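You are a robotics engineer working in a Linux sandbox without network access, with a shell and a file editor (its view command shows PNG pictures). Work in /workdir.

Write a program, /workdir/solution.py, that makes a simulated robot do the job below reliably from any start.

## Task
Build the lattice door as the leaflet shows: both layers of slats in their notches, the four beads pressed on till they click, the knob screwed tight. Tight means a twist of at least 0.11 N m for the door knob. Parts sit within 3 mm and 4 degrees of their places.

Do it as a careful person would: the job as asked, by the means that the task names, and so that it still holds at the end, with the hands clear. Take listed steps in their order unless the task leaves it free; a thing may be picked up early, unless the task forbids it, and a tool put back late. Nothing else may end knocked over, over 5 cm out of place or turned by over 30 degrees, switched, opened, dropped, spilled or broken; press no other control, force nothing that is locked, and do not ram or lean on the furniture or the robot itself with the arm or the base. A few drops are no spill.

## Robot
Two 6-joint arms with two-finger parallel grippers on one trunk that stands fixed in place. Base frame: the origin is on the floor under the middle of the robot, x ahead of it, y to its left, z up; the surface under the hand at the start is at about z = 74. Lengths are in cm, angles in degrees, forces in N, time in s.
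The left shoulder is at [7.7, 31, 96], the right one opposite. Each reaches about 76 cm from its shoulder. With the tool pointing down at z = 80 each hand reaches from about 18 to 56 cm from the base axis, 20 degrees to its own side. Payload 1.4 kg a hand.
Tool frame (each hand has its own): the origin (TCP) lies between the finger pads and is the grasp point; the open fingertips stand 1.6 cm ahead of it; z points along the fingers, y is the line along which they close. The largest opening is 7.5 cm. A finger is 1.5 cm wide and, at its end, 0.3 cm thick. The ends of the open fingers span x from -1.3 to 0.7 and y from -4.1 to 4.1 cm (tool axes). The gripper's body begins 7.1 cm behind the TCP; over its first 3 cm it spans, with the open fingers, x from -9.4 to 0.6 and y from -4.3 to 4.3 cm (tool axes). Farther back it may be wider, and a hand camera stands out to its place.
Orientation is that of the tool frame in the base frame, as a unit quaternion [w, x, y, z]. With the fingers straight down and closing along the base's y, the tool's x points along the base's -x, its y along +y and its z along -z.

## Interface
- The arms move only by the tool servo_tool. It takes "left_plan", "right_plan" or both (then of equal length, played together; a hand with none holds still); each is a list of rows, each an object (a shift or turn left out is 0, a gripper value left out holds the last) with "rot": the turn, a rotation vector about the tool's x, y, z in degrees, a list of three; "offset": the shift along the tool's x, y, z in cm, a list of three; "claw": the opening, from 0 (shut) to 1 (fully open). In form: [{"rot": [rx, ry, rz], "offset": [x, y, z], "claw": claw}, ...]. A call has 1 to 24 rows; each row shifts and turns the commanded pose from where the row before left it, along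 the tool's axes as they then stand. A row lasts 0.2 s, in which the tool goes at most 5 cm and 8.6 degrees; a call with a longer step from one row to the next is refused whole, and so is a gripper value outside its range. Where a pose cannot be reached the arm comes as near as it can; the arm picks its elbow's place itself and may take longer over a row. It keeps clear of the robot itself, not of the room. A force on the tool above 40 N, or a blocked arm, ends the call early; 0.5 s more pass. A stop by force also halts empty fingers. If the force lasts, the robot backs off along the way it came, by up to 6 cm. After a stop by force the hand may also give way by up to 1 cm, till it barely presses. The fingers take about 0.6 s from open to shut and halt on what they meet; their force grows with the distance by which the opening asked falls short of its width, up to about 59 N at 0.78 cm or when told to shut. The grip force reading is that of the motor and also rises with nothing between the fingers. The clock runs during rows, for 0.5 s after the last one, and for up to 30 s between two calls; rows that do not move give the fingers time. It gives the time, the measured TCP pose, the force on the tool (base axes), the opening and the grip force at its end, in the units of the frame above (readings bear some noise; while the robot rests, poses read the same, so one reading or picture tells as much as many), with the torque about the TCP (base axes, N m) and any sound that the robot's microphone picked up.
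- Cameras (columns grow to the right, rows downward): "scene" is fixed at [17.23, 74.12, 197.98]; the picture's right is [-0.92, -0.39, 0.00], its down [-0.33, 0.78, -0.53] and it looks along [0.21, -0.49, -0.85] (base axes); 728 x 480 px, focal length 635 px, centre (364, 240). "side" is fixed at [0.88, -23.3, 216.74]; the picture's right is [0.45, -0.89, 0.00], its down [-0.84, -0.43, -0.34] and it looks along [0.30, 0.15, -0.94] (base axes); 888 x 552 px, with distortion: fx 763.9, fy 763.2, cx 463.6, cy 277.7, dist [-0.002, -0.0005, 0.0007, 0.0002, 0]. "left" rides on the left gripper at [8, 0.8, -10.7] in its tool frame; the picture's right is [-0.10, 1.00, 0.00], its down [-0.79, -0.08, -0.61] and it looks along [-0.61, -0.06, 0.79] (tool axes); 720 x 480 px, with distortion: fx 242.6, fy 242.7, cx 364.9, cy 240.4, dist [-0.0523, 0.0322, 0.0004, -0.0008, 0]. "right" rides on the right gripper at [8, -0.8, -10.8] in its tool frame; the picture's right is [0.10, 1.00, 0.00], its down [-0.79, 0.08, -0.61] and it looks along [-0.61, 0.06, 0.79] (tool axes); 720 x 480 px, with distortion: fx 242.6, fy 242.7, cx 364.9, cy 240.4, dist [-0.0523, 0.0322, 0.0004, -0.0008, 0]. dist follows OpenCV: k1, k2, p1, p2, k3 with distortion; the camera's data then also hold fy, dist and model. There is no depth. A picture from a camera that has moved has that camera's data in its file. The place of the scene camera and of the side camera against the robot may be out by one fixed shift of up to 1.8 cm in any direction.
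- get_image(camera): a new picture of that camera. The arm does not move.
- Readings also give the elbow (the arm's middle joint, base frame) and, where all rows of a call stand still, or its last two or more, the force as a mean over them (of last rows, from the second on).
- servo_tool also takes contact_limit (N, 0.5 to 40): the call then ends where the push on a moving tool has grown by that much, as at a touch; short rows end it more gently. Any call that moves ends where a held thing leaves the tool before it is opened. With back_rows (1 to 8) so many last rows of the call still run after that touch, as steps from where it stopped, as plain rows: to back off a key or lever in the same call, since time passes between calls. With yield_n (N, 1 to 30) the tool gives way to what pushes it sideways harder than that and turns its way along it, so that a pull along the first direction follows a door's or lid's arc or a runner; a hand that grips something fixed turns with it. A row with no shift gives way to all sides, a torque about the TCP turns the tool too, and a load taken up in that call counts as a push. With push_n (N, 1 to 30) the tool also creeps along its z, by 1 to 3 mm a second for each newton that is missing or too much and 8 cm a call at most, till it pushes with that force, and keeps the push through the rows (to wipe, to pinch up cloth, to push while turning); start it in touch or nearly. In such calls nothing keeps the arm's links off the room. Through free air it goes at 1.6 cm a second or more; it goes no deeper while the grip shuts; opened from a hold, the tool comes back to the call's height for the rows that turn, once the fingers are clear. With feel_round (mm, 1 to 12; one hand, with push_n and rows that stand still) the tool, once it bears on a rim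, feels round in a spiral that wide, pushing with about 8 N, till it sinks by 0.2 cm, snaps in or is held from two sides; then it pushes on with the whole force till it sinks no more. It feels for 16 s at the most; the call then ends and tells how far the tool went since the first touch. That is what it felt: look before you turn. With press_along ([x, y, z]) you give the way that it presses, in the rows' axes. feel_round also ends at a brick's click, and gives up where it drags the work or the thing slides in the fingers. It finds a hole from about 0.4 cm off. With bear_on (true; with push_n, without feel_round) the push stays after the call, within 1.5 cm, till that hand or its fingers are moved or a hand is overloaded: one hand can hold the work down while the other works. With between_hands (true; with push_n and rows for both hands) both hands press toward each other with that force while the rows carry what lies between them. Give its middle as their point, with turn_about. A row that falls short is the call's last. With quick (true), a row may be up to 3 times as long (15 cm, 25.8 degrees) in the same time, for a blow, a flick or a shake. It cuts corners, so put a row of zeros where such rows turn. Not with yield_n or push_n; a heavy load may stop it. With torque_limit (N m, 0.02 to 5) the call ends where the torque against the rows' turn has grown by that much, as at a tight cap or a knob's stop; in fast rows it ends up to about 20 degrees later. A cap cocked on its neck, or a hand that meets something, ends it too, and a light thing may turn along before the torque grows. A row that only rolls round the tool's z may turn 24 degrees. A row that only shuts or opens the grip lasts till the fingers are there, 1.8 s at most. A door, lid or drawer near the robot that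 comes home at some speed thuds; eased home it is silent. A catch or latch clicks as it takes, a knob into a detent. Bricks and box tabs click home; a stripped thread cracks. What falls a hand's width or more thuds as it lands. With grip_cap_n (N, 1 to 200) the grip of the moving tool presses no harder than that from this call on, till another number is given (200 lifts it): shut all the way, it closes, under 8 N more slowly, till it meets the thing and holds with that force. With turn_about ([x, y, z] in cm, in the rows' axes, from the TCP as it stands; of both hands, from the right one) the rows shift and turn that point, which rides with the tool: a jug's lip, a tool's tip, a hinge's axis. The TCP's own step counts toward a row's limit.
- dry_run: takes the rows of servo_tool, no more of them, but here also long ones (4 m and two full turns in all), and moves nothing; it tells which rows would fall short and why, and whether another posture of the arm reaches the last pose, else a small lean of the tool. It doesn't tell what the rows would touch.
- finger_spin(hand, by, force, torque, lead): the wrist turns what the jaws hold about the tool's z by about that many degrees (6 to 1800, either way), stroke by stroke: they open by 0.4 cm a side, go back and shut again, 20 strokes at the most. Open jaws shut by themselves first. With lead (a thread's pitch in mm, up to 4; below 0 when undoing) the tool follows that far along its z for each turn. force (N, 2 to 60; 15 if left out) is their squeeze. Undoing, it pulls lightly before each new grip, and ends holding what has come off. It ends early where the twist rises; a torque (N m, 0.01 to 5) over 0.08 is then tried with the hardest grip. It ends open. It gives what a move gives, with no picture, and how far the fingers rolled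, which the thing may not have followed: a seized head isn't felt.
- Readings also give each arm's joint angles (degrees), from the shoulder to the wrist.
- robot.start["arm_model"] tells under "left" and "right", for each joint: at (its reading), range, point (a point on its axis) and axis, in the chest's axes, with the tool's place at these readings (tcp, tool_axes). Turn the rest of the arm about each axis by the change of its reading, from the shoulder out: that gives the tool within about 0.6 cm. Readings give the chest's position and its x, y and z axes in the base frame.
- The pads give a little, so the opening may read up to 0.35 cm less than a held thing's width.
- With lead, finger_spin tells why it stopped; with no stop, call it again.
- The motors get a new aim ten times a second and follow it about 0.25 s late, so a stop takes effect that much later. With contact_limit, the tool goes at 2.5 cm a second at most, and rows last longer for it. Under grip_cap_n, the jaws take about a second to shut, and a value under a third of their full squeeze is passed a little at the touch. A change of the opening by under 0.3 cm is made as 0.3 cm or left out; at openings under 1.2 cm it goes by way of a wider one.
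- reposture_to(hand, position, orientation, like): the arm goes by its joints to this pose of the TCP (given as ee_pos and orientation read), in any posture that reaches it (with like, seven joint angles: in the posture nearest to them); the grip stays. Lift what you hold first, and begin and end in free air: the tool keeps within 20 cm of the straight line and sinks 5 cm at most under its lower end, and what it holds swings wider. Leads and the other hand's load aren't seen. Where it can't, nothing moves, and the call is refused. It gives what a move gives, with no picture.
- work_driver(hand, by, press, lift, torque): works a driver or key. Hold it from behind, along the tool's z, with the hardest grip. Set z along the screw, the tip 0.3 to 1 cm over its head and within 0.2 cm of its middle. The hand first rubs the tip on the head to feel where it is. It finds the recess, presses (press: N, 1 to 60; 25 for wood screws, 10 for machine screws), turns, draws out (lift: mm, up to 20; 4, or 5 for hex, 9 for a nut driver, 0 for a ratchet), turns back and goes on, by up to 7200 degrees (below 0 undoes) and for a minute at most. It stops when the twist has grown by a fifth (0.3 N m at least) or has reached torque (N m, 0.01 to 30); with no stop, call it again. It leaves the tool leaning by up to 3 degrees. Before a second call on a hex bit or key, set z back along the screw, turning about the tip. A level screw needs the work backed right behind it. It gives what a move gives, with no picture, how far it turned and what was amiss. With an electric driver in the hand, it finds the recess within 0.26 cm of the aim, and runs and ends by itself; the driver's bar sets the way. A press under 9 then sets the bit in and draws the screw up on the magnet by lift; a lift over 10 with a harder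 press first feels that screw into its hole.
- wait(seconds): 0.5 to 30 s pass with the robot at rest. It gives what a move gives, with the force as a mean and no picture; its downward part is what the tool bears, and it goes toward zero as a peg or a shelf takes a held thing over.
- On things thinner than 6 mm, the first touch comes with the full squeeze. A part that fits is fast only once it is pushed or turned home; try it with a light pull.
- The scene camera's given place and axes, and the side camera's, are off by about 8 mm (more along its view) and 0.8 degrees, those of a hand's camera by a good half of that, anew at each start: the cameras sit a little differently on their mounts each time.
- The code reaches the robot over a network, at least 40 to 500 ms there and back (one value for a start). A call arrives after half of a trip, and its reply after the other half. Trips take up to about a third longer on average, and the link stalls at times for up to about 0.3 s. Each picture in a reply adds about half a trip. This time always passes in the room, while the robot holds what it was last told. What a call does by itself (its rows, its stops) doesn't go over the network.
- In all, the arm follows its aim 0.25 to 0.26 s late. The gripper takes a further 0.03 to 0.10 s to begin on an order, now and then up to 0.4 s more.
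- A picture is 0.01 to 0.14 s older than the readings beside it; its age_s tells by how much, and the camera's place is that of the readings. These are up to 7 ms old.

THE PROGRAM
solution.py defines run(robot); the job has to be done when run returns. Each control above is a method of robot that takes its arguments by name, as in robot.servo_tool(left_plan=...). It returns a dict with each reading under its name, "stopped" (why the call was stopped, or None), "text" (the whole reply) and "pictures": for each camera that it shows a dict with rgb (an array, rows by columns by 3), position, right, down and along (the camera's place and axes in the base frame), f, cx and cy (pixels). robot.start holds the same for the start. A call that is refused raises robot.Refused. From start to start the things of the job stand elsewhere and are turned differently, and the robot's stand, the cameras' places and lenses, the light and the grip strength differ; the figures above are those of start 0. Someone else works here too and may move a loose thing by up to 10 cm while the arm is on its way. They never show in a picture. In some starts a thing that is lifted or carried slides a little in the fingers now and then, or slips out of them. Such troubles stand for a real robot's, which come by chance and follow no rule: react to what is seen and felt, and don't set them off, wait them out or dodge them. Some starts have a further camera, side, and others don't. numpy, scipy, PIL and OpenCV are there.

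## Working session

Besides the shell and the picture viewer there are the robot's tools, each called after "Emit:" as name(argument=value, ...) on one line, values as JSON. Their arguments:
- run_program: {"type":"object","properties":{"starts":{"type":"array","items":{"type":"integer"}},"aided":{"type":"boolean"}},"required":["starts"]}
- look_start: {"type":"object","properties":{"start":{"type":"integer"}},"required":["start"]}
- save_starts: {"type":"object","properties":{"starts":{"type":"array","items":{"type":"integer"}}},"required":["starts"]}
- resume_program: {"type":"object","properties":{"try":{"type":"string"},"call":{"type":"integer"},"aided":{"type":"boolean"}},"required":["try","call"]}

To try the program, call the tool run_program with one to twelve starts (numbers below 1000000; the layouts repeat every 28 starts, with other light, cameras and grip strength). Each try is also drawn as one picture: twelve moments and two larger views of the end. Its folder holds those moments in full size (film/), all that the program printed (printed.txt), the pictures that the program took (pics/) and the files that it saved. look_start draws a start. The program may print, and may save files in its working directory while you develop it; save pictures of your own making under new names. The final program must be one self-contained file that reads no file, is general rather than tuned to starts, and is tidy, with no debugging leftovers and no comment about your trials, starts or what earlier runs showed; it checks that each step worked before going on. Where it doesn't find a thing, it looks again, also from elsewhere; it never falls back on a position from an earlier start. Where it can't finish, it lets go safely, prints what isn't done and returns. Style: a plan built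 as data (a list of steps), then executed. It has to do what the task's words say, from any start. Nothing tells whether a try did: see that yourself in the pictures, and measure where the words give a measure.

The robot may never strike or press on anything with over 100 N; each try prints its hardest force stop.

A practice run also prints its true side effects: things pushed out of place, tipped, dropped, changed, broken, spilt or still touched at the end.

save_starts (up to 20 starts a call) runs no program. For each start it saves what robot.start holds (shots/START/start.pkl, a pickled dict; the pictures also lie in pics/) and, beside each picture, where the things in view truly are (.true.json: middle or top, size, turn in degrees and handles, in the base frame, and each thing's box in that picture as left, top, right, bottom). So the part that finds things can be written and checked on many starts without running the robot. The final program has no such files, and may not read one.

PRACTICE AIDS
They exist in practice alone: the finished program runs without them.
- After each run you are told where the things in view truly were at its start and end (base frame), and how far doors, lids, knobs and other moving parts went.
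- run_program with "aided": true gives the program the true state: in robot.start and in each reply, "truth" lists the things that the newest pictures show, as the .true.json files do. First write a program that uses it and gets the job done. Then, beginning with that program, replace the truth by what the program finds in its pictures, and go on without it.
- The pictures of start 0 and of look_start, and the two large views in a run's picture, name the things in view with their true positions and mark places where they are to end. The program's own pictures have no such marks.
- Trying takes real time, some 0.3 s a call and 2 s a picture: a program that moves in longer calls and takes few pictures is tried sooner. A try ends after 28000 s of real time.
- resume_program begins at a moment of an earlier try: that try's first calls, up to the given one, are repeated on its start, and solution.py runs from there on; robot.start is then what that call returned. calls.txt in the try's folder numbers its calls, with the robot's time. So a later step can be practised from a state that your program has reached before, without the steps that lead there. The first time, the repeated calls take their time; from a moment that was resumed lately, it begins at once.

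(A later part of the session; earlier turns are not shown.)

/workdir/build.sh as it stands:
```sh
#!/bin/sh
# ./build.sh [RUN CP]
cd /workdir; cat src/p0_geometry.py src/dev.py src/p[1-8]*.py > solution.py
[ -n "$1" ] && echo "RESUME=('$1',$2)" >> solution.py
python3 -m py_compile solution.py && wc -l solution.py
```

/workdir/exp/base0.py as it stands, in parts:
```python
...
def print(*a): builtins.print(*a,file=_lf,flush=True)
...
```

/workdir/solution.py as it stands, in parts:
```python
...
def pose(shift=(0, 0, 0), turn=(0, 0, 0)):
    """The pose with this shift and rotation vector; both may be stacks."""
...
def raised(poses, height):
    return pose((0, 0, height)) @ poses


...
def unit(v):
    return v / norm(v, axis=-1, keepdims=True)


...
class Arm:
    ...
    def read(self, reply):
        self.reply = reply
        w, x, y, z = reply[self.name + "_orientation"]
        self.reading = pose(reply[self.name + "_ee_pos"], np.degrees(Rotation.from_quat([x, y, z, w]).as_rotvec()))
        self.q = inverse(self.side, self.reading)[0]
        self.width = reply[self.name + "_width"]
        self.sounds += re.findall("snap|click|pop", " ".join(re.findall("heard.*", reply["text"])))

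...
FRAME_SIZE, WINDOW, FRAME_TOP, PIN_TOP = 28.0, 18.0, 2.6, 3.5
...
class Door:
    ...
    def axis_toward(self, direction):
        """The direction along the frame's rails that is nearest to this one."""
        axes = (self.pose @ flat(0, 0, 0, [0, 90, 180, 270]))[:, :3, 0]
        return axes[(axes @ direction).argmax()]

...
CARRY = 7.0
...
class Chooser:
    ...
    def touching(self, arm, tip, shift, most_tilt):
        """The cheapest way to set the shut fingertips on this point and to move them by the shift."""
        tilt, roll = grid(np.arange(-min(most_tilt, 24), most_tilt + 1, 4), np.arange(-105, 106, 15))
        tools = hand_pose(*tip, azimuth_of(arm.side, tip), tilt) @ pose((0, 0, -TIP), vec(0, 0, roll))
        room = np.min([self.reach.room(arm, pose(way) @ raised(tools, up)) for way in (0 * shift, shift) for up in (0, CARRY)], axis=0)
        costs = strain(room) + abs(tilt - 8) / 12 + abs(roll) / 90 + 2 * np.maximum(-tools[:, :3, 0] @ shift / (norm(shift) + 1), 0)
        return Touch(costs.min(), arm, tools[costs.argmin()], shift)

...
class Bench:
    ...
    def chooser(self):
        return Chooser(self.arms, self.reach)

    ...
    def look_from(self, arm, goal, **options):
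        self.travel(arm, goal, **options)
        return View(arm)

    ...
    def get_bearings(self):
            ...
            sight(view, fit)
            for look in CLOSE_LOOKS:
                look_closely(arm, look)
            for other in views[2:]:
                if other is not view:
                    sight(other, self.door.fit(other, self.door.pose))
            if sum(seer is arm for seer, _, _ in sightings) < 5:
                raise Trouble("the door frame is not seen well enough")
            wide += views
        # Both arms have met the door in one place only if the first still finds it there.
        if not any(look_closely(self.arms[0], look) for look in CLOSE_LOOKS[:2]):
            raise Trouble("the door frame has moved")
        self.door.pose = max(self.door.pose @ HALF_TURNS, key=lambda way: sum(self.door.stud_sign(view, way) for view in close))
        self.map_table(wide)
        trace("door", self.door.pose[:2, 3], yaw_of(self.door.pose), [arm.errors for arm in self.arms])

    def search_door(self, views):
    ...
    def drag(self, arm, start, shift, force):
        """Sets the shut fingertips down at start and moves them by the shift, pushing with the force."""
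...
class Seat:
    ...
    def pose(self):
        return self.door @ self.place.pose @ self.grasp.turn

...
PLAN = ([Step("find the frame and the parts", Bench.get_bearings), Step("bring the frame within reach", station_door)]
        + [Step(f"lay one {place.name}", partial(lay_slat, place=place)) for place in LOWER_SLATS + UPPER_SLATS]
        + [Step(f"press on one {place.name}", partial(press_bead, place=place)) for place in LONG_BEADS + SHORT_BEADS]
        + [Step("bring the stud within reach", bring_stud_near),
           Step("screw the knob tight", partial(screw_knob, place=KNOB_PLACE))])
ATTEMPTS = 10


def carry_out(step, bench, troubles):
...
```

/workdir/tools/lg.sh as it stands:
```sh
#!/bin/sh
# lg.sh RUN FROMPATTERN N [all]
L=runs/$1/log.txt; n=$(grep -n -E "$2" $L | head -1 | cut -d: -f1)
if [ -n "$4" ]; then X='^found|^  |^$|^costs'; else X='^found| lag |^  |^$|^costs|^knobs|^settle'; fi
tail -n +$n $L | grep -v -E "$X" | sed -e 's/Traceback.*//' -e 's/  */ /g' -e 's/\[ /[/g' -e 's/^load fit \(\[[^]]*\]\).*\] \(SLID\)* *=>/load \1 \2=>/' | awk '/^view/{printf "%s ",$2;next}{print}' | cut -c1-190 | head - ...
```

```bash
cd /workdir; ./build.sh; python3 - <<'E'
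s=open('solution.py').read()
s=s.replace('''            wide += views
''','''            wide += views
            if HACK and arm is self.arms[0]:
                shift=HACK.pop()*self.door.axis_toward((0,1,0))
                tip=self.door.pose[:3,3]+(WINDOW/2-2.8)*unit(shift)+(0,0,.6)
                touch=self.chooser.touching(arm,tip,shift*(1+2/norm(shift)),36)
                self.look_from(arm,raised(touch.tool,CARRY),opening=0)
                self.drag(arm,touch.tool,touch.shift,3*unit(shift))
''')
s=s.replace("ATTEMPTS = 10","ATTEMPTS = 10\nPLAN=PLAN[:3]\nHACK=[2.0]")
open('solution.py','w').write(s)
E
```

```text
1982 solution.py
```

Emit:
run_program(starts=[205,207])

```text
start 205: the program ran to its end; ended at 371 s after 182 calls; force stops 0; side effects: none; picture: runs/041_start205/film.png
truly, at the start (base frame, cm): door frame middle [44.7, -4.6, 75.8], turned 88.0 degrees; long slat middle [47.3, 14.1, 74.4], turned 1.0 degrees; medium slat middle [39.3, 18.7, 74.4], turned 4.0 degrees; medium slat middle [44.6, 25.3, 74.4], turned -169.0 degrees; short slat middle [44.6, 50.3, 74.4], turned -46.0 degrees; short slat middle [46.4, 36.9, 74.4], turned -173.0 degrees; long slat middle [54.7, -24.4, 74.4], turned -2.0 degrees; medium slat middle [37.7, -31.4, 74.4], turned -178.0 degrees; medium slat middle [45.3, -41.9, 74.4], turned -173.0 degrees; short slat middle [27.5, -39.9, 74.4], turned 32.0 degrees; short slat middle [62.7, -34.8, 74.4], turned -156.0 degrees; long bead middle [43.4, 31.5, 74.5], turned 1.0 degrees; short bead middle [67.5, 31.6, 74.5], turned -105.0 degrees; long bead middle [60.7, -50.0, 74.5], turned 15.0 degrees; short bead middle [36.2, -52.3, 74.5], turned -71.0 degrees; door knob middle [28.1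, 45.0, 75.2], turned 78.0 degrees
truly, at the end (base frame, cm): door frame middle [41.8, -2.9, 75.8], turned 87.0 degrees; long slat middle [41.8, -3.3, 75.2], turned -48.0 degrees; medium slat middle [39.3, 18.7, 74.4], turned 4.0 degrees; medium slat middle [44.6, 25.3, 74.4], turned -169.0 degrees; short slat middle [44.6, 50.3, 74.4], turned -46.0 degrees; short slat middle [46.4, 36.9, 74.4], turned -173.0 degrees; long slat middle [54.7, -24.4, 74.4], turned -2.0 degrees; medium slat middle [37.7, -31.4, 74.4], turned -178.0 degrees; medium slat middle [45.3, -41.9, 74.4], turned -173.0 degrees; short slat middle [27.5, -39.9, 74.4], turned 32.0 degrees; short slat middle [62.7, -34.8, 74.4], turned -156.0 degrees; long bead middle [43.4, 31.5, 74.5], turned 1.0 degrees; short bead middle [67.5, 31.6, 74.5], turned -105.0 degrees; long bead middle [60.7, -50.0, 74.5], turned 15.0 degrees; short bead middle [36.2, -52.3, 74.5], turned -71.0 degrees; door knob middle [28.1, 45.0, 75.2], turned 78.0 degrees
find the frame and the parts: the door frame has moved
The lattice door is built.

start 207: the program ran to its end; ended at 221 s after 142 calls; force stops 0; side effects: none; picture: runs/041_start207/film.png
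truly, at the start (base frame, cm): door frame middle [39.3, -6.1, 75.8], turned -90.0 degrees; long slat middle [44.7, 14.5, 74.4], turned -3.0 degrees; medium slat middle [41.0, 19.0, 74.4], turned 0.0 degrees; medium slat middle [46.1, 23.4, 74.4], turned -6.0 degrees; short slat middle [41.2, 28.6, 74.4], turned 7.0 degrees; short slat middle [47.2, 47.7, 74.4], turned 138.0 degrees; long slat middle [43.8, -24.4, 74.4], turned 0.0 degrees; medium slat middle [38.3, -28.9, 74.4], turned -5.0 degrees; medium slat middle [34.4, -35.7, 74.4], turned -3.0 degrees; short slat middle [56.9, -37.2, 74.4], turned -69.0 degrees; short slat middle [44.5, -59.5, 74.4], turned 177.0 degrees; long bead middle [43.0, 33.0, 74.5], turned 0.0 degrees; short bead middle [50.4, 38.3, 74.5], turned -94.0 degrees; long bead middle [40.6, -42.3, 74.5], turned -4.0 degrees; short bead middle [45.9, -47.8, 74.5], turned -90.0 degrees; door knob middle [34.1, 46.0, 75.2], turned -40.0 degrees
truly, at the end (base frame, cm): door frame middle [39.3, -4.5, 75.8], turned -90.0 degrees; long slat middle [39.2, -4.2, 75.2], turned -45.0 degrees; medium slat middle [41.0, 19.0, 74.4], turned 0.0 degrees; medium slat middle [46.1, 23.4, 74.4], turned -6.0 degrees; short slat middle [41.2, 28.6, 74.4], turned 7.0 degrees; short slat middle [47.2, 47.7, 74.4], turned 138.0 degrees; long slat middle [43.8, -24.4, 74.4], turned 0.0 degrees; medium slat middle [38.3, -28.9, 74.4], turned -5.0 degrees; medium slat middle [34.4, -35.7, 74.4], turned -3.0 degrees; short slat middle [56.9, -37.2, 74.4], turned -69.0 degrees; short slat middle [44.5, -59.5, 74.4], turned 177.0 degrees; long bead middle [43.0, 33.0, 74.5], turned 0.0 degrees; short bead middle [50.4, 38.3, 74.5], turned -94.0 degrees;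 long bead middle [40.6, -42.3, 74.5], turned -4.0 degrees; short bead middle [45.9, -47.8, 74.5], turned -90.0 degrees; door knob middle [34.1, 46.0, 75.2], turned -40.0 degrees
find the frame and the parts: the door frame has moved
The lattice door is built.
```

```bash
cd /workdir; ./build.sh; rm -rf src_old6; cp -r src src_old6; df -h /workdir | tail -1
```

```text
1982 solution.py
/dev/vda        252G   16G   66G  19% /
```

Emit:
run_program(starts=[222,223,224,225,226,227,228,229,230,231,232,233])

```text
start 222: the program ran to its end; ended at 1402 s after 816 calls; force stops 0; side effects: none; picture: runs/042_start222/film.png
truly, at the start (base frame, cm): door frame middle [56.5, -5.2, 75.8], turned -15.0 degrees; long slat middle [53.0, 14.5, 74.4], turned 0.0 degrees; medium slat middle [51.4, 18.5, 74.4], turned -2.0 degrees; medium slat middle [52.9, 24.0, 74.4], turned 3.0 degrees; short slat middle [49.2, 41.3, 74.4], turned -8.0 degrees; short slat middle [70.0, 25.0, 74.4], turned -129.0 degrees; long slat middle [53.0, -24.5, 74.4], turned 0.0 degrees; medium slat middle [50.7, -28.5, 74.4], turned 177.0 degrees; medium slat middle [72.4, -34.4, 74.4], turned 158.0 degrees; short slat middle [41.4, -55.0, 74.4], turned 113.0 degrees; short slat middle [70.5, -52.2, 74.4], turned 105.0 degrees; long bead middle [56.6, 34.5, 74.5], turned 4.0 degrees; short bead middle [64.7, 47.9, 74.5], turned 101.0 degrees; long bead middle [48.9, -41.3, 74.5], turned 4.0 degrees; short bead middle [55.4, -57.2, 74.5], turned 180.0 degrees; door knob middle [35.9, 49.4, 75.2], turned -171.0 degrees
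truly, at the end (base frame, cm): door frame middle [44.8, -1.8, 75.8], turned -17.0 degrees; long slat middle [44.4, -1.7, 76.1], turned -62.0 degrees; medium slat middle [42.6, 1.8, 75.2], turned 28.0 degrees; medium slat middle [40.9, -3.6, 76.1], turned -62.0 degrees; short slat middle [40.6, 5.4, 75.2], turned 28.0 degrees; short slat middle [51.5, 2.1, 76.1], turned 117.0 degrees; long slat middle [44.4, -1.7, 75.2], turned 28.0 degrees; medium slat middle [46.3, -5.2, 75.2], turned -152.0 degrees; medium slat middle [48.0, 0.2, 76.1], turned 118.0 degrees; short slat middle [48.2, -8.8, 75.2], turned -152.0 degrees; short slat middle [37.3, -5.5, 76.1], turned -62.0 degrees; long bead middle [47.4, 7.9, 77.1], turned -17.0 degrees; short bead middle [34.9, 1.2, 77.1], turned -17.0 degrees; long bead middle [41.5, -11.3, 77.1], turned -17.0 degrees; short bead middle [54.0, -4.6, 77.1], turned -17.0 degrees; door knob middle [32.2, 2.1, 78.3], turned -10.0 degrees
The lattice door is built.

start 223: the program ran to its end; ended at 1660 s after 977 calls; force stops 0; side effects: none; picture: runs/042_start223/film.png
truly, at the start (base frame, cm): door frame middle [36.2, -3.2, 75.8], turned -180.0 degrees; long slat middle [47.7, 14.6, 74.4], turned -1.0 degrees; medium slat middle [41.0, 19.0, 74.4], turned 0.0 degrees; medium slat middle [24.3, 34.7, 74.4], turned -95.0 degrees; short slat middle [47.5, 49.3, 74.4], turned 62.0 degrees; short slat middle [42.1, 26.3, 74.4], turned 161.0 degrees; long slat middle [40.6, -24.6, 74.4], turned 1.0 degrees; medium slat middle [43.8, -28.9, 74.4], turned 2.0 degrees; medium slat middle [45.1, -33.5, 74.4], turned -3.0 degrees; short slat middle [35.5, -42.6, 74.4], turned -139.0 degrees; short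 slat middle [48.2, -57.5, 74.4], turned -149.0 degrees; long bead middle [50.3, 34.1, 74.5], turned -179.0 degrees; short bead middle [48.0, 38.2, 74.5], turned -90.0 degrees; long bead middle [62.7, -27.0, 74.5], turned 93.0 degrees; short bead middle [54.1, -44.5, 74.5], turned -71.0 degrees; door knob middle [29.8, 26.1, 75.2], turned -42.0 degrees
truly, at the end (base frame, cm): door frame middle [37.6, -17.0, 75.8], turned 177.0 degrees; long slat middle [38.0, -17.0, 76.1], turned -48.0 degrees; medium slat middle [35.0, -19.7, 76.1], turned -48.0 degrees; medium slat middle [35.3, -14.0, 75.2], turned -138.0 degrees; short slat middle [44.0, -11.7, 76.1], turned -48.0 degrees; short slat middle [32.6, -11.1, 75.2], turned -138.0 degrees; long slat middle [38.0, -17.1, 75.2], turned 42.0 degrees; medium slat middle [41.0, -14.3, 76.1], turned -48.0 degrees; medium slat middle [40.6, -20.0, 75.2], turned 42.0 degrees; short slat middle [43.4, -23.0, 75.2], turned -138.0 degrees; short slat middle [32.0, -22.3, 76.1], turned 132.0 degrees; long bead middle [38.5, -7.1, 77.1], turned 176.0 degrees; short bead middle [28.0, -16.5, 77.1], turned 177.0 degrees; long bead middle [37.4, -27.0, 77.1], turned 177.0 degrees; short bead middle [48.0, -17.6, 77.1], turned -3.0 degrees; door knob middle [50.7, -17.8, 78.3], turned -65.0 degrees
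find the frame and the parts: the door frame has moved
lay one upper medium slat: the medium slat has slid in the fingers
lay one upper medium slat: stopped in row 4 (right hand): the held thing left the tool; the commanded pose is now the measured one
press on one long bead: the long bead does not click
screw the knob tight: stopped in row 6 (left hand): the held thing left the tool; the commanded pose is now the measured one
The lattice door is built.

start 224: the program ran to its end; ended at 1635 s after 869 calls; force stops 0; side effects: none; picture: runs/042_start224/film.png
truly, at the start (base frame, cm): door frame middle [55.7, -5.8, 75.8], turned -94.0 degrees; long slat middle [52.1, 13.9, 74.4], turned 4.0 degrees; medium slat middle [46.2, 19.7, 74.4], turned -3.0 degrees; medium slat middle [54.2, 26.1, 74.4], turned 1.0 degrees; short slat middle [38.6, 36.2, 74.4], turned 56.0 degrees; short slat middle [77.7, 22.3, 74.4], turned -75.0 degrees; long slat middle [55.8, -25.9, 74.4], turned -2.0 degrees; medium slat middle [56.7, -32.9, 74.4], turned 6.0 degrees; medium slat middle [33.5, -17.5, 74.4], turned 82.0 degrees; short slat middle [42.7, -38.3, 74.4], turned -175.0 degrees; short slat middle [62.7, -38.4, 74.4], turned 6.0 degrees; long bead middle [60.0, 48.4, 74.5], turned -10.0 degrees; short bead middle [53.7, 31.4, 74.5], turned 88.0 degrees; long bead middle [53.0, -43.0, 74.5], turned 0.0 degrees; short bead middle [44.6, -52.4, 74.5], turned -54.0 degrees; door knob middle [36.7, 0.8, 75.2], turned -67.0 degrees
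truly, at the end (base frame, cm): door frame middle [44.8, -4.4, 75.8], turned -96.0 degrees; long slat middle [44.8, -4.1, 75.2], turned -51.0 degrees; medium slat middle [41.8, -6.6, 75.2], turned -51.0 degrees; medium slat middle [48.0, -1.6, 75.2], turned -51.0 degrees; short slat middle [51.1, 1.0, 75.2], turned -51.0 degrees; short slat middle [39.8, 2.1, 76.1], turned 39.0 degrees; long slat middle [44.8, -4.1, 76.1], turned 39.0 degrees; medium slat middle [47.4, -7.2, 76.1], turned 39.0 degrees; medium slat middle [42.3, -1.0, 76.1], turned -141.0 degrees; short slat middle [38.7, -9.1, 75.2], turned 129.0 degrees; short slat middle [50.0, -10.3, 76.1], turned 40.0 degrees; long bead middle [34.9, -3.1, 77.1], turned -96.0 degrees; short bead middle [45.9, 5.9, 77.1], turned 84.0 degrees; long bead middle [54.8, -5.1, 77.1], turned 84.0 degrees; short bead middle [43.9, -14.0, 77.1], turned -96.0 degrees; door knob middle [46.2, 8.7, 78.3], turned -17.0 degrees
lay one lower short slat: the short slat is not where it was
The lattice door is built.

start 225: the program ran to its end; ended at 1289 s after 760 calls; force stops 0; side effects: none; picture: runs/042_start225/film.png
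truly, at the start (base frame, cm): door frame middle [52.2, 2.6, 75.8], turned -89.0 degrees; long slat middle [48.0, 19.5, 74.4], turned 0.0 degrees; medium slat middle [49.0, 23.9, 74.4], turned 4.0 degrees; medium slat middle [48.7, 28.6, 74.4], turned -3.0 degrees; short slat middle [35.1, 36.6, 74.4], turned 89.0 degrees; short slat middle [66.7, 33.4, 74.4], turned -9.0 degrees; long slat middle [46.8, -17.9, 74.4], turned -14.0 degrees; medium slat middle [32.6, 0.6, 74.4], turned -86.0 degrees; medium slat middle [49.0, -27.1, 74.4], turned 12.0 degrees; short slat middle [36.4, -33.2, 74.4], turned 3.0 degrees; short slat middle [56.2, -33.4, 74.4], turned -1.0 degrees; long bead middle [51.0, 38.8, 74.5], turned 3.0 degrees; short bead middle [49.8, 51.7, 74.5], turned 53.0 degrees; long bead middle [48.0, -38.0, 74.5], turned 0.0 degrees; short bead middle [42.6, -45.2, 74.5], turned 94.0 degrees; door knob middle [36.6, 47.4, 75.2], turned -115.0 degrees
truly, at the end (base frame, cm): door frame middle [42.4, 1.7, 75.8], turned -88.0 degrees; long slat middle [42.4, 2.0, 75.2], turned -43.0 degrees; medium slat middle [39.4, 4.8, 76.1], turned 47.0 degrees; medium slat middle [45.1, 5.0, 75.2], turned -43.0 degrees; short slat middle [47.8, 7.9, 75.2], turned -43.0 degrees; short slat middle [36.6, 7.5, 76.1], turned 47.0 degrees; long slat middle [42.4, 2.0, 76.1], turned 47.0 degrees; medium slat middle [45.3, -0.7, 76.1], turned -133.0 degrees; medium slat middle [39.7, -0.8, 75.2], turned -43.0 degrees; short slat middle [36.9, -3.8, 75.2], turned -43.0 degrees; short slat middle [48.3, -3.4, 76.1], turned 47.0 degrees; long bead middle [52.4, 2.4, 77.1], turned -88.0 degrees; short bead middle [42.1, 12.0, 77.1], turned 92.0 degrees; long bead middle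 [32.4, 1.7, 77.1], turned 92.0 degrees; short bead middle [42.8, -7.9, 77.1], turned 92.0 degrees; door knob middle [42.0, 14.8, 78.3], turned -158.0 degrees
lay one upper long slat: the upper long slat does not lie in its notches
The lattice door is built.

start 226: the program ran to its end; ended at 2054 s after 1017 calls; force stops 0; side effects: none; picture: runs/042_start226/film.png
truly, at the start (base frame, cm): door frame middle [51.7, 1.9, 75.8], turned 91.0 degrees; long slat middle [36.3, 32.4, 74.4], turned 82.0 degrees; medium slat middle [52.3, 20.9, 74.4], turned 3.0 degrees; medium slat middle [66.4, 25.4, 74.4], turned 179.0 degrees; short slat middle [48.6, 56.3, 74.4], turned -149.0 degrees; short slat middle [49.8, 31.9, 74.4], turned -15.0 degrees; long slat middle [51.8, -17.2, 74.4], turned 2.0 degrees; medium slat middle [46.7, -23.4, 74.4], turned 3.0 degrees; medium slat middle [55.9, -28.6, 74.4], turned 0.0 degrees; short slat middle [54.6, -33.3, 74.4], turned 1.0 degrees; short slat middle [44.6, -45.4, 74.4], turned -152.0 degrees; long bead middle [53.2, 37.2, 74.5], turned 1.0 degrees; short bead middle [62.6, 42.9, 74.5], turned -84.0 degrees; long bead middle [56.4, -37.5, 74.5], turned 0.0 degrees; short bead middle [63.4, -47.9, 74.5], turned -50.0 degrees; door knob middle [43.8, 43.2, 75.2], turned 126.0 degrees
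truly, at the end (base frame, cm): door frame middle [44.0, 1.4, 75.8], turned 92.0 degrees; long slat middle [44.0, 1.1, 75.2], turned -43.0 degrees; medium slat middle [46.9, 4.0, 75.2], turned -43.0 degrees; medium slat middle [41.1, 3.8, 76.1], turned -133.0 degrees; short slat middle [49.6, 7.0, 75.2], turned 137.0 degrees; short slat middle [38.2, 6.6, 76.1], turned 46.0 degrees; long slat middle [44.0, 1.1, 76.1], turned 47.0 degrees; medium slat middle [41.3, -1.8, 75.2], turned -43.0 degrees; medium slat middle [47.0, -1.7, 76.1], turned 47.0 degrees; short slat middle [49.9, -4.4, 76.1], turned 47.0 degrees; short slat middle [38.5, -4.7, 75.2], turned 137.0 degrees; long bead middle [54.0, 1.4, 77.1], turned -88.0 degrees; short bead middle [43.7, 11.1, 77.1], turned -88.0 degrees; long bead middle [34.1, 0.8, 77.1], turned 92.0 degrees; short bead middle [44.4, -8.9, 77.1], turned -88.0 degrees; door knob middle [44.4, -11.7, 78.3], turned -52.0 degrees
lay one upper long slat: the upper long slat does not lie in its notches
lay one upper long slat: the fingers missed the long slat
press on one short bead: the short bead does not find its pins
The lattice door is built.

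start 227: the program ran to its end; ended at 1248 s after 746 calls; force stops 0; side effects: none; picture: runs/042_start227/film.png
truly, at the start (base frame, cm): door frame middle [45.2, 2.6, 75.8], turned 3.0 degrees; long slat middle [42.2, 22.9, 74.4], turned -6.0 degrees; medium slat middle [37.8, 29.6, 74.4], turned 2.0 degrees; medium slat middle [44.6, 34.6, 74.4], turned -3.0 degrees; short slat middle [39.4, 55.1, 74.4], turned 73.0 degrees; short slat middle [59.6, 39.6, 74.4], turned -72.0 degrees; long slat middle [48.4, -21.7, 74.4], turned 10.0 degrees; medium slat middle [32.9, -30.3, 74.4], turned -170.0 degrees; medium slat middle [24.8, 4.5, 74.4], turned 102.0 degrees; short slat middle [25.7, -15.2, 74.4], turned -84.0 degrees; short slat middle [59.8, -30.1, 74.4], turned -24.0 degrees; long bead middle [36.1, 45.3, 74.5], turned -1.0 degrees; short bead middle [55.6, 51.3, 74.5], turned 101.0 degrees; long bead middle [43.3, -48.5, 74.5], turned -5.0 degrees; short bead middle [47.6, -38.1, 74.5], turned -78.0 degrees; door knob middle [27.8, 39.0, 75.2], turned 53.0 degrees
truly, at the end (base frame, cm): door frame middle [41.9, 1.9, 75.8], turned 4.0 degrees; long slat middle [41.5, 1.9, 76.1], turned -41.0 degrees; medium slat middle [38.6, 4.5, 75.2], turned 49.0 degrees; medium slat middle [44.2, 4.9, 76.1], turned -41.0 degrees; short slat middle [35.5, 7.2, 75.2], turned 49.0 degrees; short slat middle [46.8, 7.9, 76.1], turned -41.0 degrees; long slat middle [41.6, 1.9, 75.2], turned 49.0 degrees; medium slat middle [38.9, -1.1, 76.1], turned 139.0 degrees; medium slat middle [44.6, -0.8, 75.2], turned 49.0 degrees; short slat middle [36.2, -4.1, 76.1], turned 139.0 degrees; short slat middle [47.6, -3.4, 75.2], turned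 49.0 degrees; long bead middle [40.9, 11.9, 77.1], turned 4.0 degrees; short bead middle [51.5, 2.5, 77.1], turned 4.0 degrees; long bead middle [42.2, -8.1, 77.1], turned 4.0 degrees; short bead middle [31.6, 1.2, 77.1], turned 4.0 degrees; door knob middle [28.8, 1.0, 78.3], turned -17.0 degrees
The lattice door is built.

start 228: the program ran to its end; ended at 1286 s after 746 calls; force stops 0; side effects: none; picture: runs/042_start228/film.png
truly, at the start (base frame, cm): door frame middle [47.3, 0.1, 75.8], turned -85.0 degrees; long slat middle [42.5, 18.3, 74.4], turned 0.0 degrees; medium slat middle [41.8, 23.5, 74.4], turned 2.0 degrees; medium slat middle [49.6, 32.7, 74.4], turned 0.0 degrees; short slat middle [25.5, 30.9, 74.4], turned -100.0 degrees; short slat middle [46.2, 52.3, 74.4], turned -166.0 degrees; long slat middle [43.3, -19.5, 74.4], turned -5.0 degrees; medium slat middle [54.3, -26.9, 74.4], turned -3.0 degrees; medium slat middle [24.2, -26.7, 74.4], turned 89.0 degrees; short slat middle [34.3, -30.2, 74.4], turned 17.0 degrees; short slat middle [62.0, -37.0, 74.4], turned -163.0 degrees; long bead middle [32.9, 44.6, 74.5], turned -86.0 degrees; short bead middle [52.2, 42.7, 74.5], turned -85.0 degrees; long bead middle [49.1, -52.9, 74.5], turned -30.0 degrees; short bead middle [39.4, -38.5, 74.5], turned -97.0 degrees; door knob middle [61.5, 20.9, 75.2], turned -38.0 degrees
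truly, at the end (base frame, cm): door frame middle [42.0, -0.7, 75.8], turned -84.0 degrees; long slat middle [42.0, -0.3, 75.2], turned -39.0 degrees; medium slat middle [39.5, -3.5, 75.2], turned -39.0 degrees; medium slat middle [44.5, 2.8, 75.2], turned -39.0 degrees; short slat middle [35.8, 4.7, 76.1], turned 51.0 degrees; short slat middle [47.0, 5.9, 75.2], turned 141.0 degrees; long slat middle [42.0, -0.4, 76.1], turned 51.0 degrees; medium slat middle [38.9, 2.2, 76.1], turned 51.0 degrees; medium slat middle [45.1, -2.8, 76.1], turned -129.0 degrees; short slat middle [37.0, -6.5, 75.2], turned -39.0 degrees; short slat middle [48.2, -5.4, 76.1], turned -129.0 degrees; long bead middle [51.9, 0.7, 77.1], turned 96.0 degrees; short bead middle [40.9, 9.6, 77.1], turned -84.0 degrees; long bead middle [32.1, -1.4, 77.1], turned 96.0 degrees; short bead middle [43.1, -10.3, 77.1], turned -84.0 degrees; door knob middle [40.6, 12.4, 78.3], turned -71.0 degrees
lay one lower medium slat: the fingers missed the medium slat
lay one upper short slat: the short slat has slid in the fingers
The lattice door is built.

start 229: the program ran to its end; ended at 1317 s after 744 calls; force stops 0; side effects: none; picture: runs/042_start229/film.png
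truly, at the start (base frame, cm): door frame middle [50.8, -16.0, 75.8], turned -84.0 degrees; long slat middle [47.3, 4.7, 74.4], turned -5.0 degrees; medium slat middle [56.6, 9.8, 74.4], turned -2.0 degrees; medium slat middle [47.2, 13.8, 74.4], turned 1.0 degrees; short slat middle [34.7, 23.5, 74.4], turned -149.0 degrees; short slat middle [57.0, 18.6, 74.4], turned 1.0 degrees; long slat middle [47.6, -35.3, 74.4], turned 0.0 degrees; medium slat middle [46.0, -39.0, 74.4], turned 0.0 degrees; medium slat middle [51.4, -42.6, 74.4], turned 2.0 degrees; short slat middle [39.3, -47.9, 74.4], turned 9.0 degrees; short slat middle [53.9, -47.1, 74.4], turned -5.0 degrees; long bead middle [53.6, 41.5, 74.5], turned -2.0 degrees; short bead middle [63.1, 29.2, 74.5], turned 131.0 degrees; long bead middle [49.8, -53.5, 74.5], turned 3.0 degrees; short bead middle [60.2, -61.5, 74.5], turned -111.0 degrees; door knob middle [32.0, 35.6, 75.2], turned 7.0 degrees
truly, at the end (base frame, cm): door frame middle [42.2, -16.0, 75.8], turned -84.0 degrees; long slat middle [42.1, -15.7, 76.1], turned 51.0 degrees; medium slat middle [39.6, -18.8, 75.2], turned -39.0 degrees; medium slat middle [44.7, -12.7, 75.2], turned -39.0 degrees; short slat middle [35.9, -10.7, 76.1], turned -129.0 degrees; short slat middle [47.3, -9.5, 75.2], turned -39.0 degrees; long slat middle [42.2, -15.7, 75.2], turned -39.0 degrees; medium slat middle [39.1, -13.2, 76.1], turned 51.0 degrees; medium slat middle [45.3, -18.3, 76.1], turned 51.0 degrees; short slat middle [37.1, -22.0, 75.2], turned -39.0 degrees; short slat middle [48.4, -20.8, 76.1], turned 51.0 degrees; long bead middle [32.2, -16.7, 77.1], turned -84.0 degrees; short bead middle [41.2, -5.8, 77.1], turned 96.0 degrees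; long bead middle [52.1, -14.7, 77.1], turned 96.0 degrees; short bead middle [43.2, -25.7, 77.1], turned -84.0 degrees; door knob middle [40.9, -3.0, 78.3], turned -43.0 degrees
lay one upper long slat: the upper long slat does not lie in its notches
The lattice door is built.

start 230: the program ran to its end; ended at 1547 s after 837 calls; force stops 0; side effects: none; picture: runs/042_start230/film.png
truly, at the start (base frame, cm): door frame middle [54.1, -10.5, 75.8], turned -90.0 degrees; long slat middle [37.1, 40.9, 74.4], turned 87.0 degrees; medium slat middle [73.4, 20.4, 74.4], turned 97.0 degrees; medium slat middle [44.1, 18.3, 74.4], turned -1.0 degrees; short slat middle [47.8, 42.8, 74.4], turned 27.0 degrees; short slat middle [63.4, 23.6, 74.4], turned -7.0 degrees; long slat middle [57.1, -29.3, 74.4], turned 0.0 degrees; medium slat middle [50.5, -33.7, 74.4], turned -4.0 degrees; medium slat middle [54.9, -40.4, 74.4], turned -2.0 degrees; short slat middle [34.1, -25.3, 74.4], turned 79.0 degrees; short slat middle [53.7, -49.6, 74.4], turned 63.0 degrees; long bead middle [53.0, 28.0, 74.5], turned 0.0 degrees; short bead middle [63.4, 34.6, 74.5], turned -86.0 degrees; long bead middle [40.1, -55.1, 74.5], turned 61.0 degrees; short bead middle [67.6, -55.1, 74.5], turned -117.0 degrees; door knob middle [46.2, 9.8, 75.2], turned 100.0 degrees
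truly, at the end (base frame, cm): door frame middle [44.2, -9.6, 75.8], turned -90.0 degrees; long slat middle [44.1, -9.2, 75.2], turned -46.0 degrees; medium slat middle [41.4, -6.3, 76.1], turned 45.0 degrees; medium slat middle [47.1, -6.4, 75.2], turned -46.0 degrees; short slat middle [49.9, -3.6, 75.2], turned -45.0 degrees; short slat middle [38.5, -3.5, 76.1], turned 44.0 degrees; long slat middle [44.1, -9.2, 76.1], turned 45.0 degrees; medium slat middle [41.3, -12.0, 75.2], turned -45.0 degrees; medium slat middle [47.0, -12.1, 76.1], turned 45.0 degrees; short slat middle [38.5, -14.8, 75.2], turned -45.0 degrees; short slat middle [49.8, -14.9, 76.1], turned -135.0 degrees; long bead middle [34.2, -9.2, 77.1], turned -90.0 degrees; short bead middle [44.3, 0.8, 77.1], turned -90.0 degrees; long bead middle [54.2, -9.3, 77.1], turned -90.0 degrees; short bead middle [44.1, -19.2, 77.1], turned -91.0 degrees; door knob middle [44.3, 3.6, 78.3], turned -63.0 degrees
lay one lower short slat: the short slat has slid in the fingers
lay one lower short slat: the short slat has slid in the fingers
The lattice door is built.

start 231: the program ran to its end; ended at 1219 s after 706 calls; force stops 0; side effects: none; picture: runs/042_start231/film.png
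truly, at the start (base frame, cm): door frame middle [52.3, -6.2, 75.8], turned -91.0 degrees; long slat middle [44.4, 12.7, 74.4], turned 0.0 degrees; medium slat middle [42.3, 39.0, 74.4], turned -8.0 degrees; medium slat middle [48.9, 22.8, 74.4], turned -10.0 degrees; short slat middle [32.4, 26.4, 74.4], turned 105.0 degrees; short slat middle [46.9, 32.2, 74.4], turned -166.0 degrees; long slat middle [47.1, -24.5, 74.4], turned -1.0 degrees; medium slat middle [46.0, -29.0, 74.4], turned 0.0 degrees; medium slat middle [48.8, -33.1, 74.4], turned 4.0 degrees; short slat middle [38.7, -37.6, 74.4], turned -3.0 degrees; short slat middle [29.6, -27.2, 74.4], turned 92.0 degrees; long bead middle [73.7, 24.8, 74.5], turned 170.0 degrees; short bead middle [48.5, 48.2, 74.5], turned -119.0 degrees; long bead middle [53.0, -44.5, 74.5], turned 179.0 degrees; short bead middle [55.3, -55.2, 74.5], turned -56.0 degrees; door knob middle [33.1, 49.9, 75.2], turned -42.0 degrees
truly, at the end (base frame, cm): door frame middle [42.8, -5.2, 75.8], turned -95.0 degrees; long slat middle [42.8, -4.8, 75.2], turned -50.0 degrees; medium slat middle [40.2, -1.8, 76.1], turned 40.0 degrees; medium slat middle [45.9, -2.2, 75.2], turned -50.0 degrees; short slat middle [37.6, 1.2, 76.1], turned -140.0 degrees; short slat middle [48.9, 0.3, 75.2], turned 130.0 degrees; long slat middle [42.8, -4.9, 76.1], turned 40.0 degrees; medium slat middle [39.8, -7.5, 75.2], turned -50.0 degrees; medium slat middle [45.4, -7.9, 76.1], turned 40.0 degrees; short slat middle [36.7, -10.0, 75.2], turned -50.0 degrees; short slat middle [48.0, -10.9, 76.1], turned 41.0 degrees; long bead middle [32.9, -4.0, 77.1], turned 85.0 degrees; short bead middle [43.6, 5.1, 77.1], turned -94.0 degrees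; long bead middle [52.8, -5.6, 77.1], turned -94.0 degrees; short bead middle [42.0, -14.8, 77.1], turned -94.0 degrees; door knob middle [43.8, 7.9, 78.3], turned 11.0 degrees
lay one lower short slat: the short slat has slid in the fingers
The lattice door is built.

start 232: the program ran to its end; ended at 1403 s after 825 calls; force stops 0; side effects: none; picture: runs/042_start232/film.png
truly, at the start (base frame, cm): door frame middle [54.2, -4.4, 75.8], turned -89.0 degrees; long slat middle [56.0, 15.2, 74.4], turned -1.0 degrees; medium slat middle [50.0, 19.7, 74.4], turned 2.0 degrees; medium slat middle [54.0, 23.5, 74.4], turned 0.0 degrees; short slat middle [36.7, 27.9, 74.4], turned -94.0 degrees; short slat middle [73.7, 24.8, 74.4], turned 31.0 degrees; long slat middle [54.0, -22.4, 74.4], turned -2.0 degrees; medium slat middle [50.1, -28.9, 74.4], turned -4.0 degrees; medium slat middle [43.7, -33.7, 74.4], turned -3.0 degrees; short slat middle [46.5, -41.0, 74.4], turned 3.0 degrees; short slat middle [67.2, -38.5, 74.4], turned -18.0 degrees; long bead middle [53.0, 33.0, 74.5], turned 0.0 degrees; short bead middle [42.6, 45.9, 74.5], turned -81.0 degrees; long bead middle [49.4, -47.4, 74.5], turned -173.0 degrees; short bead middle [50.3, -60.1, 74.5], turned -58.0 degrees; door knob middle [56.2, 37.5, 75.2], turned -61.0 degrees
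truly, at the end (base frame, cm): door frame middle [44.5, -4.0, 75.8], turned -91.0 degrees; long slat middle [44.4, -3.7, 75.2], turned -46.0 degrees; medium slat middle [41.6, -0.8, 76.1], turned 44.0 degrees; medium slat middle [47.3, -0.8, 75.2], turned -46.0 degrees; short slat middle [50.1, 2.0, 75.2], turned 134.0 degrees; short slat middle [38.8, 2.0, 76.1], turned 44.0 degrees; long slat middle [44.4, -3.7, 76.1], turned 44.0 degrees; medium slat middle [47.2, -6.5, 76.1], turned 45.0 degrees; medium slat middle [41.6, -6.5, 75.2], turned -45.0 degrees; short slat middle [38.7, -9.3, 75.2], turned -46.0 degrees; short slat middle [50.1, -9.4, 76.1], turned 45.0 degrees; long bead middle [34.5, -3.6, 77.1], turned -90.0 degrees; short bead middle [44.5, 6.3, 77.1], turned -90.0 degrees; long bead middle [54.5, -3.8, 77.1], turned -91.0 degrees; short bead middle [44.4, -13.7, 77.1], turned -90.0 degrees; door knob middle [44.6, 9.1, 78.3], turned 179.0 degrees
lay one lower short slat: the short slat has slid in the fingers
press on one long bead: the long bead has slid in the fingers
The lattice door is built.

start 233: the program ran to its end; ended at 1537 s after 763 calls; force stops 2, the hardest at 40 N; side effects: none; picture: runs/042_start233/film.png
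truly, at the start (base frame, cm): door frame middle [44.7, -4.6, 75.8], turned 88.0 degrees; long slat middle [47.3, 14.1, 74.4], turned 1.0 degrees; medium slat middle [39.3, 18.7, 74.4], turned 4.0 degrees; medium slat middle [44.6, 25.3, 74.4], turned -169.0 degrees; short slat middle [44.6, 50.3, 74.4], turned -46.0 degrees; short slat middle [46.4, 36.9, 74.4], turned -173.0 degrees; long slat middle [54.7, -24.4, 74.4], turned -2.0 degrees; medium slat middle [37.7, -31.4, 74.4], turned -178.0 degrees; medium slat middle [45.3, -42.0, 74.4], turned -173.0 degrees; short slat middle [27.5, -39.9, 74.4], turned 32.0 degrees; short slat middle [62.6, -34.8, 74.4], turned -156.0 degrees; long bead middle [43.4, 31.4, 74.5], turned 1.0 degrees; short bead middle [67.5, 31.6, 74.5], turned -105.0 degrees; long bead middle [60.6, -50.0, 74.5], turned 15.0 degrees; short bead middle [36.1, -52.3, 74.5], turned -71.0 degrees; door knob middle [28.1, 45.0, 75.2], turned 78.0 degrees
truly, at the end (base frame, cm): door frame middle [41.6, -4.2, 75.8], turned 87.0 degrees; long slat middle [41.6, -4.5, 75.2], turned -48.0 degrees; medium slat middle [38.9, -1.5, 76.1], turned 42.0 degrees; medium slat middle [44.6, -1.9, 75.2], turned 132.0 degrees; short slat middle [36.2, 1.5, 76.1], turned 42.0 degrees; short slat middle [47.6, 0.8, 75.2], turned 132.0 degrees; long slat middle [41.6, -4.5, 76.1], turned 42.0 degrees; medium slat middle [38.6, -7.2, 75.2], turned 132.0 degrees; medium slat middle [44.3, -7.5, 76.1], turned -138.0 degrees; short slat middle [35.6, -9.9, 75.2], turned -48.0 degrees; short slat middle [46.9, -10.5, 76.1], turned -138.0 degrees; long bead middle [31.6, -4.0, 77.1], turned -93.0 degrees; short bead middle [42.2, 5.5, 77.1], turned -93.0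 degrees; long bead middle [51.6, -5.1, 77.1], turned 87.0 degrees; short bead middle [41.1, -14.5, 77.1], turned -93.0 degrees; door knob middle [40.9, -17.3, 78.3], turned -168.0 degrees
screw the knob tight: stopped in row 3 (left hand): the force on the tool passed its limit at 40 N (the readings are from after the stop); the commanded pose is now the measured one
screw the knob tight: stopped in row 3 (left hand): the force on the tool passed its limit at 40 N (the readings are from after the stop); the commanded pose is now the measured one
The lattice door is built.
```

```bash
cd /workdir; tools/lg.sh 042_start233 'CHECKPOINT 16 ' 45 | cut -c1-210; grep -n -A8 "^TROUBLE screw" runs/042_start233/log.txt | grep -E "line|arm\.|self\." | head -12 | cut -c1-160
```

```text
CHECKPOINT 16 call 508 t 1049.20
===== knob [-12.8 0. ] lying knob [28.42 45.38] 12.30 left [1.24 -0. 1.59 -0. 42. -0. ] SPOT knob [24.5 10. ] -90.00
105 knob fit lying knob [-0.12 -0.13 360.87] contrast 1.61 [3394, 4932, 4931, 4157, 4160, 4160, 4934]
STOPPED 513 stopped in row 3 (left hand): the force on the tool passed its limit at 40 N (the readings are from after the stop); the commanded pose is now the measured one
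TROUBLE screw the knob tight ~~~~~~~~~~~^^^^^^^
<run_path>.Trouble: stopped in row 3 (left hand): the force on the tool passed its limit at 40 N (the readings are from after the stop); the commanded pose is now the measured one
106 107 108 109 110 111 112 113 114 115 116 117 door search 0.85 1122 [41.72 -4.46 73.88] 87.40
knob fit lying knob [-0.15 -0.17 258.93] contrast 1.65 [1024, 1412, 1416, 1416, 1599, 1598, 1599]
===== knob [-12.8 0. ] lying knob [28.4 45.29] 12.47 left [1.24 -0. 1.59 -0. 42. -0. ] SPOT knob [24.5 10. ] -90.00
118 knob fit lying knob [-0.22 -0.14 -0.6 ] contrast 1.61 [3426, 4962, 4960, 4194, 4198, 4202, 4962]
STOPPED 547 stopped in row 3 (left hand): the force on the tool passed its limit at 40 N (the readings are from after the stop); the commanded pose is now the measured one
TROUBLE screw the knob tight ~~~~~~~~~~~^^^^^^^
<run_path>.Trouble: stopped in row 3 (left hand): the force on the tool passed its limit at 40 N (the readings are from after the stop); the commanded pose is now the measured one
119 120 121 122 123 124 125 126 127 128 129 130 door search 0.85 1133 [41.73 -4.5 73.87] 87.28
knob fit lying knob [-0.17 -0.09 257.88] contrast 1.66 [1017, 1424, 1424, 1429, 1613, 1612, 1614]
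===== knob [-12.8 0. ] lying knob [28.44 45.29] 12.47 left [1.24 -0. 1.59 -0. 42. -0. ] SPOT knob [24.5 10. ] -90.00
131 knob fit lying knob [-0.17 -0.18 360.48] contrast 1.63 [3544, 5133, 5134, 4324, 4321, 4324, 5134]
===== knob [-12.8 0. ] knob [24.5 10. ] 1.31 right [0.25 -0. 3.15 -0. 0. -0. ]
132 knob fit knob [0.01 0.02 0. ] contrast 1.61 [3232, 2311, 2292, 2396, 2397, 2393, 2313]
133 door fit 0.87 530 [-0.06 0.04 0.02 -0.35 0. -0.23]
frame top -0.16
feel 0.00 0.00 [-0.14 0.01 0.31]
stroke 0 [0. 0.04 0.04] [0.26 0.06 -0.07 0.15 -0.31 44.22] [-0.16 -0.33 0.2 ]
recentre [0.11 0.39 -0.21]
recentre [0.17 0.23 -0.21]
stroke 1 [0.02 0.05 0.04] [0.18 0.09 -0.15 0.06 0.3 44.45] [0.01 0.07 -0.13]
stroke 2 [0.02 0.07 0.02] [0.1 0.09 0.14 0.08 0.04 44.1 ] [-0.01 0.11 -0.11]
stroke 3 [0.04 0.08 0.01] [0.08 0.07 0.15 0.12 0.2 44.1 ] [0.03 0.08 -0.08]
stroke 4 [-0.03 0. 0.01] [0.13 0.15 0.16 -0.04 0.24 44.1 ] [-0.01 0.11 -0.05]
stroke 5 [0.09 0.03 0.06] [0.11 0.02 0.08 0.17 0.09 44.56] [0.02 0.13 -0.04]
stroke 6 [0.02 0.03 0.03] [0.05 -0.02 0.12 0.39 -0.05 44.34] [-0.02 0.06 -0.06]
stroke 7 [0.07 0.05 0.02] [0.09 0.06 0.08 0.38 0.21 44.22] [0.03 0.06 -0.03]
stroke 8 [0. 0.03 0.08] [0.11 0.11 0.13 0.21 0.25 44.33] [0.01 0.1 0.01]
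stroke 9 [0.05 0.05 0.03] [0.07 0.06 0.01 0.33 0.05 44.11] [-0.01 0.1 -0.03]
stroke 10 [0.06 0.05 0.08] [0.02 -0.02 0.02 0.39 -0.05 44.22] [0.02 0.08 -0.04]
stroke 11 [0.02 0.03 0.05] [0.03 0.06 0.13 0.45 -0.15 44.11] [-0.03 0.06 -0.03]
stroke 12 [0.05 0.02 0.04] [0.08 0.02 0.06 0.38 -0.05 44.57] [-0.03 0.03 -0.02]
stroke 13 [0.04 0.07 0.03] [0.08 -0.04 0.02 0.45 -0.15 44.22] [0.01 0.04 -0.03]
stroke 14 [0.04 0.06 0.03] [0.1 0.1 0.08 0.16 0.35 44.33] [0.03 0.1 -0.04]
stroke 15 [0.04 0.09 0.05] [0.08 -0.09 0.04 0.33 0.05 44.45] [0.04 0.09 -0.05]
stroke 16 [0.04 0.02 0.02] [0.15 -0. 0.08 0.28 0.16 44.22] [0.07 0.12 -0.05]
stroke 17 [0.07 0. 0.09] [0.04 0.05 0.13 0.16 0.36 44.22] [0.07 0.13 -0. ]
stroke 18 [0.08 0.04 0.04] [0.02 0.01 0. 0.33 0.05 44.22] [0.02 0.07 -0.05]
stroke 19 [0.02 0.04 0.03] [0.08 -0.04 0.09 0.33 0.06 44.22] [0.01 0.08 -0.04]
stroke 20 [0.05 0.02 0.08] [0.1 0.04 0.07 0.06 0.3 44.45] [0.03 0.13 -0.05]
819-  File "solution.py", line 1551, in fetch
820-    elif self.take(grasp):
822-  File "solution.py", line 1478, in take
823-    self.lower(arm, change @ goal)
825-  File "solution.py", line 1491, in lower
826-    arm.move([goal], speed=0.8)
874-  File "solution.py", line 1551, in fetch
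875-    elif self.take(grasp):
877-  File "solution.py", line 1478, in take
878-    self.lower(arm, change @ goal)
880-  File "solution.py", line 1491, in lower
881-    arm.move([goal], speed=0.8)
```

```bash
cd /workdir; python3 - <<'E'
import glob,re
import numpy as np
rows=[]
for f in sorted(glob.glob('runs/03[89]_*/log.txt')+glob.glob('runs/04[02]_*/log.txt')):
    cur=None
    for l in open(f):
        if l.startswith('====='):cur=dict(run=f[5:17],name=' '.join(l.split()[1:3]),sw=[])
        elif cur is None:continue
        elif l.startswith('far swayed'):cur['sw'].append([float(x) for x in re.findall(r'-?\d+\.\d*',l.split('[')[1])])
        elif l.startswith('far on rim'):cur['rim']=[float(x) for x in re.findall(r'-?\d+\.\d*',l)]
        elif l.startswith('near end'):cur['near']=[float(x) for x in re.findall(r'-?\d+\.\d*',l)]
        elif l.startswith('CHECK '):
            cur['chk']=[float(x) for x in re.findall(r', (\d\.\d+)\)',l)];rows.append(cur);cur=None
for name in sorted({r['name'] for r in rows}):
    R=[r for r in rows if r['name']==name and r['sw']]
    good=[r for r in R if min(r['chk'])>.62];bad=[r for r in R if min(r['chk'])<=.62]
    z=np.array([r['sw'][-1] for r in good])
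    print(name,len(good),len(bad),'near z',np.percentile(z[:,2],[5,50,95,100]).round(2),'far z',np.percentile(z[:,5],[5,50,95,100]).round(2),'2nd sway',sum(len(r['sw'])>1 for r in good),'min chk',min(min(r['chk']) for r in good))
    for r in bad:print('   ',r['run'],r['near'],r['rim'],r['sw'],r['chk'])
E
```

```text
lower long 43 0 near z [-0.28 -0.15 -0.06  0.  ] far z [-0.55 -0.24  0.2   0.24] 2nd sway 2 min chk 0.72
lower medium 86 0 near z [-0.35 -0.24 -0.13 -0.08] far z [-0.29 -0.08  0.16  0.21] 2nd sway 3 min chk 0.63
lower short 86 0 near z [-0.32 -0.2  -0.05  0.04] far z [-0.24 -0.08  0.04  0.11] 2nd sway 3 min chk 0.66
upper long 42 5 near z [-0.21 -0.11 -0.    0.09] far z [-0.27 -0.12  0.09  0.23] 2nd sway 1 min chk 0.74
    039_start204 [0.1, 0.1, 0.05, 0.13, -0.04, 1.5] [0.22, -0.02, -0.06, 0.24, -0.05, 0.72] [[0.03, -0.06, 0.14, 0.03, -0.16, 0.15]] [0.37, 0.37]
    040_start213 [0.1, 0.12, 0.07, 0.14, 0.02, 1.55] [0.2, 0.11, 0.02, 0.2, 0.06, 0.64] [[0.03, -0.0, 0.18, 0.03, -0.19, 0.21]] [0.39, 0.3]
    042_start225 [0.36, -0.03, -0.05, 0.38, -0.07, 1.12] [0.48, -0.06, -0.07, 0.48, -0.09, 0.54] [[0.29, -0.13, 0.23, 0.3, -0.17, -0.09]] [0.48, 0.26]
    042_start226 [0.11, 0.0, 0.02, 0.14, 0.01, 1.43] [0.25, -0.06, -0.03, 0.26, -0.02, 0.55] [[0.05, -0.17, 0.12, 0.05, 0.01, 0.06]] [0.32, 0.23]
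    042_start229 [0.1, -0.01, -0.11, 0.14, -0.11, 1.38] [0.21, -0.05, -0.19, 0.22, -0.14, 0.63] [[-0.06, -0.08, 0.01, -0.06, -0.25, 0.24]] [0.55, 0.35]
upper medium 83 2 near z [-0.3  -0.17 -0.04  0.03] far z [-0.23 -0.08  0.14  0.22] 2nd sway 2 min chk 0.74
    038_start106 [-0.16, -0.2, -0.12, -0.08, -0.08, 1.69] [-0.0, 0.02, -0.28, 0.02, 0.13, 0.6] [[-0.08, 0.12, -0.06, -0.08, 0.46, 0.04]] [0.64, 0.45]
    040_start218 [-0.2, -0.14, -0.03, -0.13, -0.15, 1.65] [0.12, -0.04, -0.23, 0.14, -0.08, 0.64] [[0.01, 0.14, -0.09, 0.01, 0.31, 0.08]] [0.67, 0.23]
upper short 82 1 near z [-0.32 -0.22 -0.1  -0.06] far z [-0.21 -0.08  0.03  0.09] 2nd sway 1 min chk 0.76
    040_start215 [-0.18, -0.11, -0.21, -0.08, -0.06, 1.39] [0.13, 0.05, -0.19, 0.16, 0.05, 0.68] [[0.05, 0.12, 0.14, 0.05, 0.15, 0.16]] [0.72, 0.44]
```

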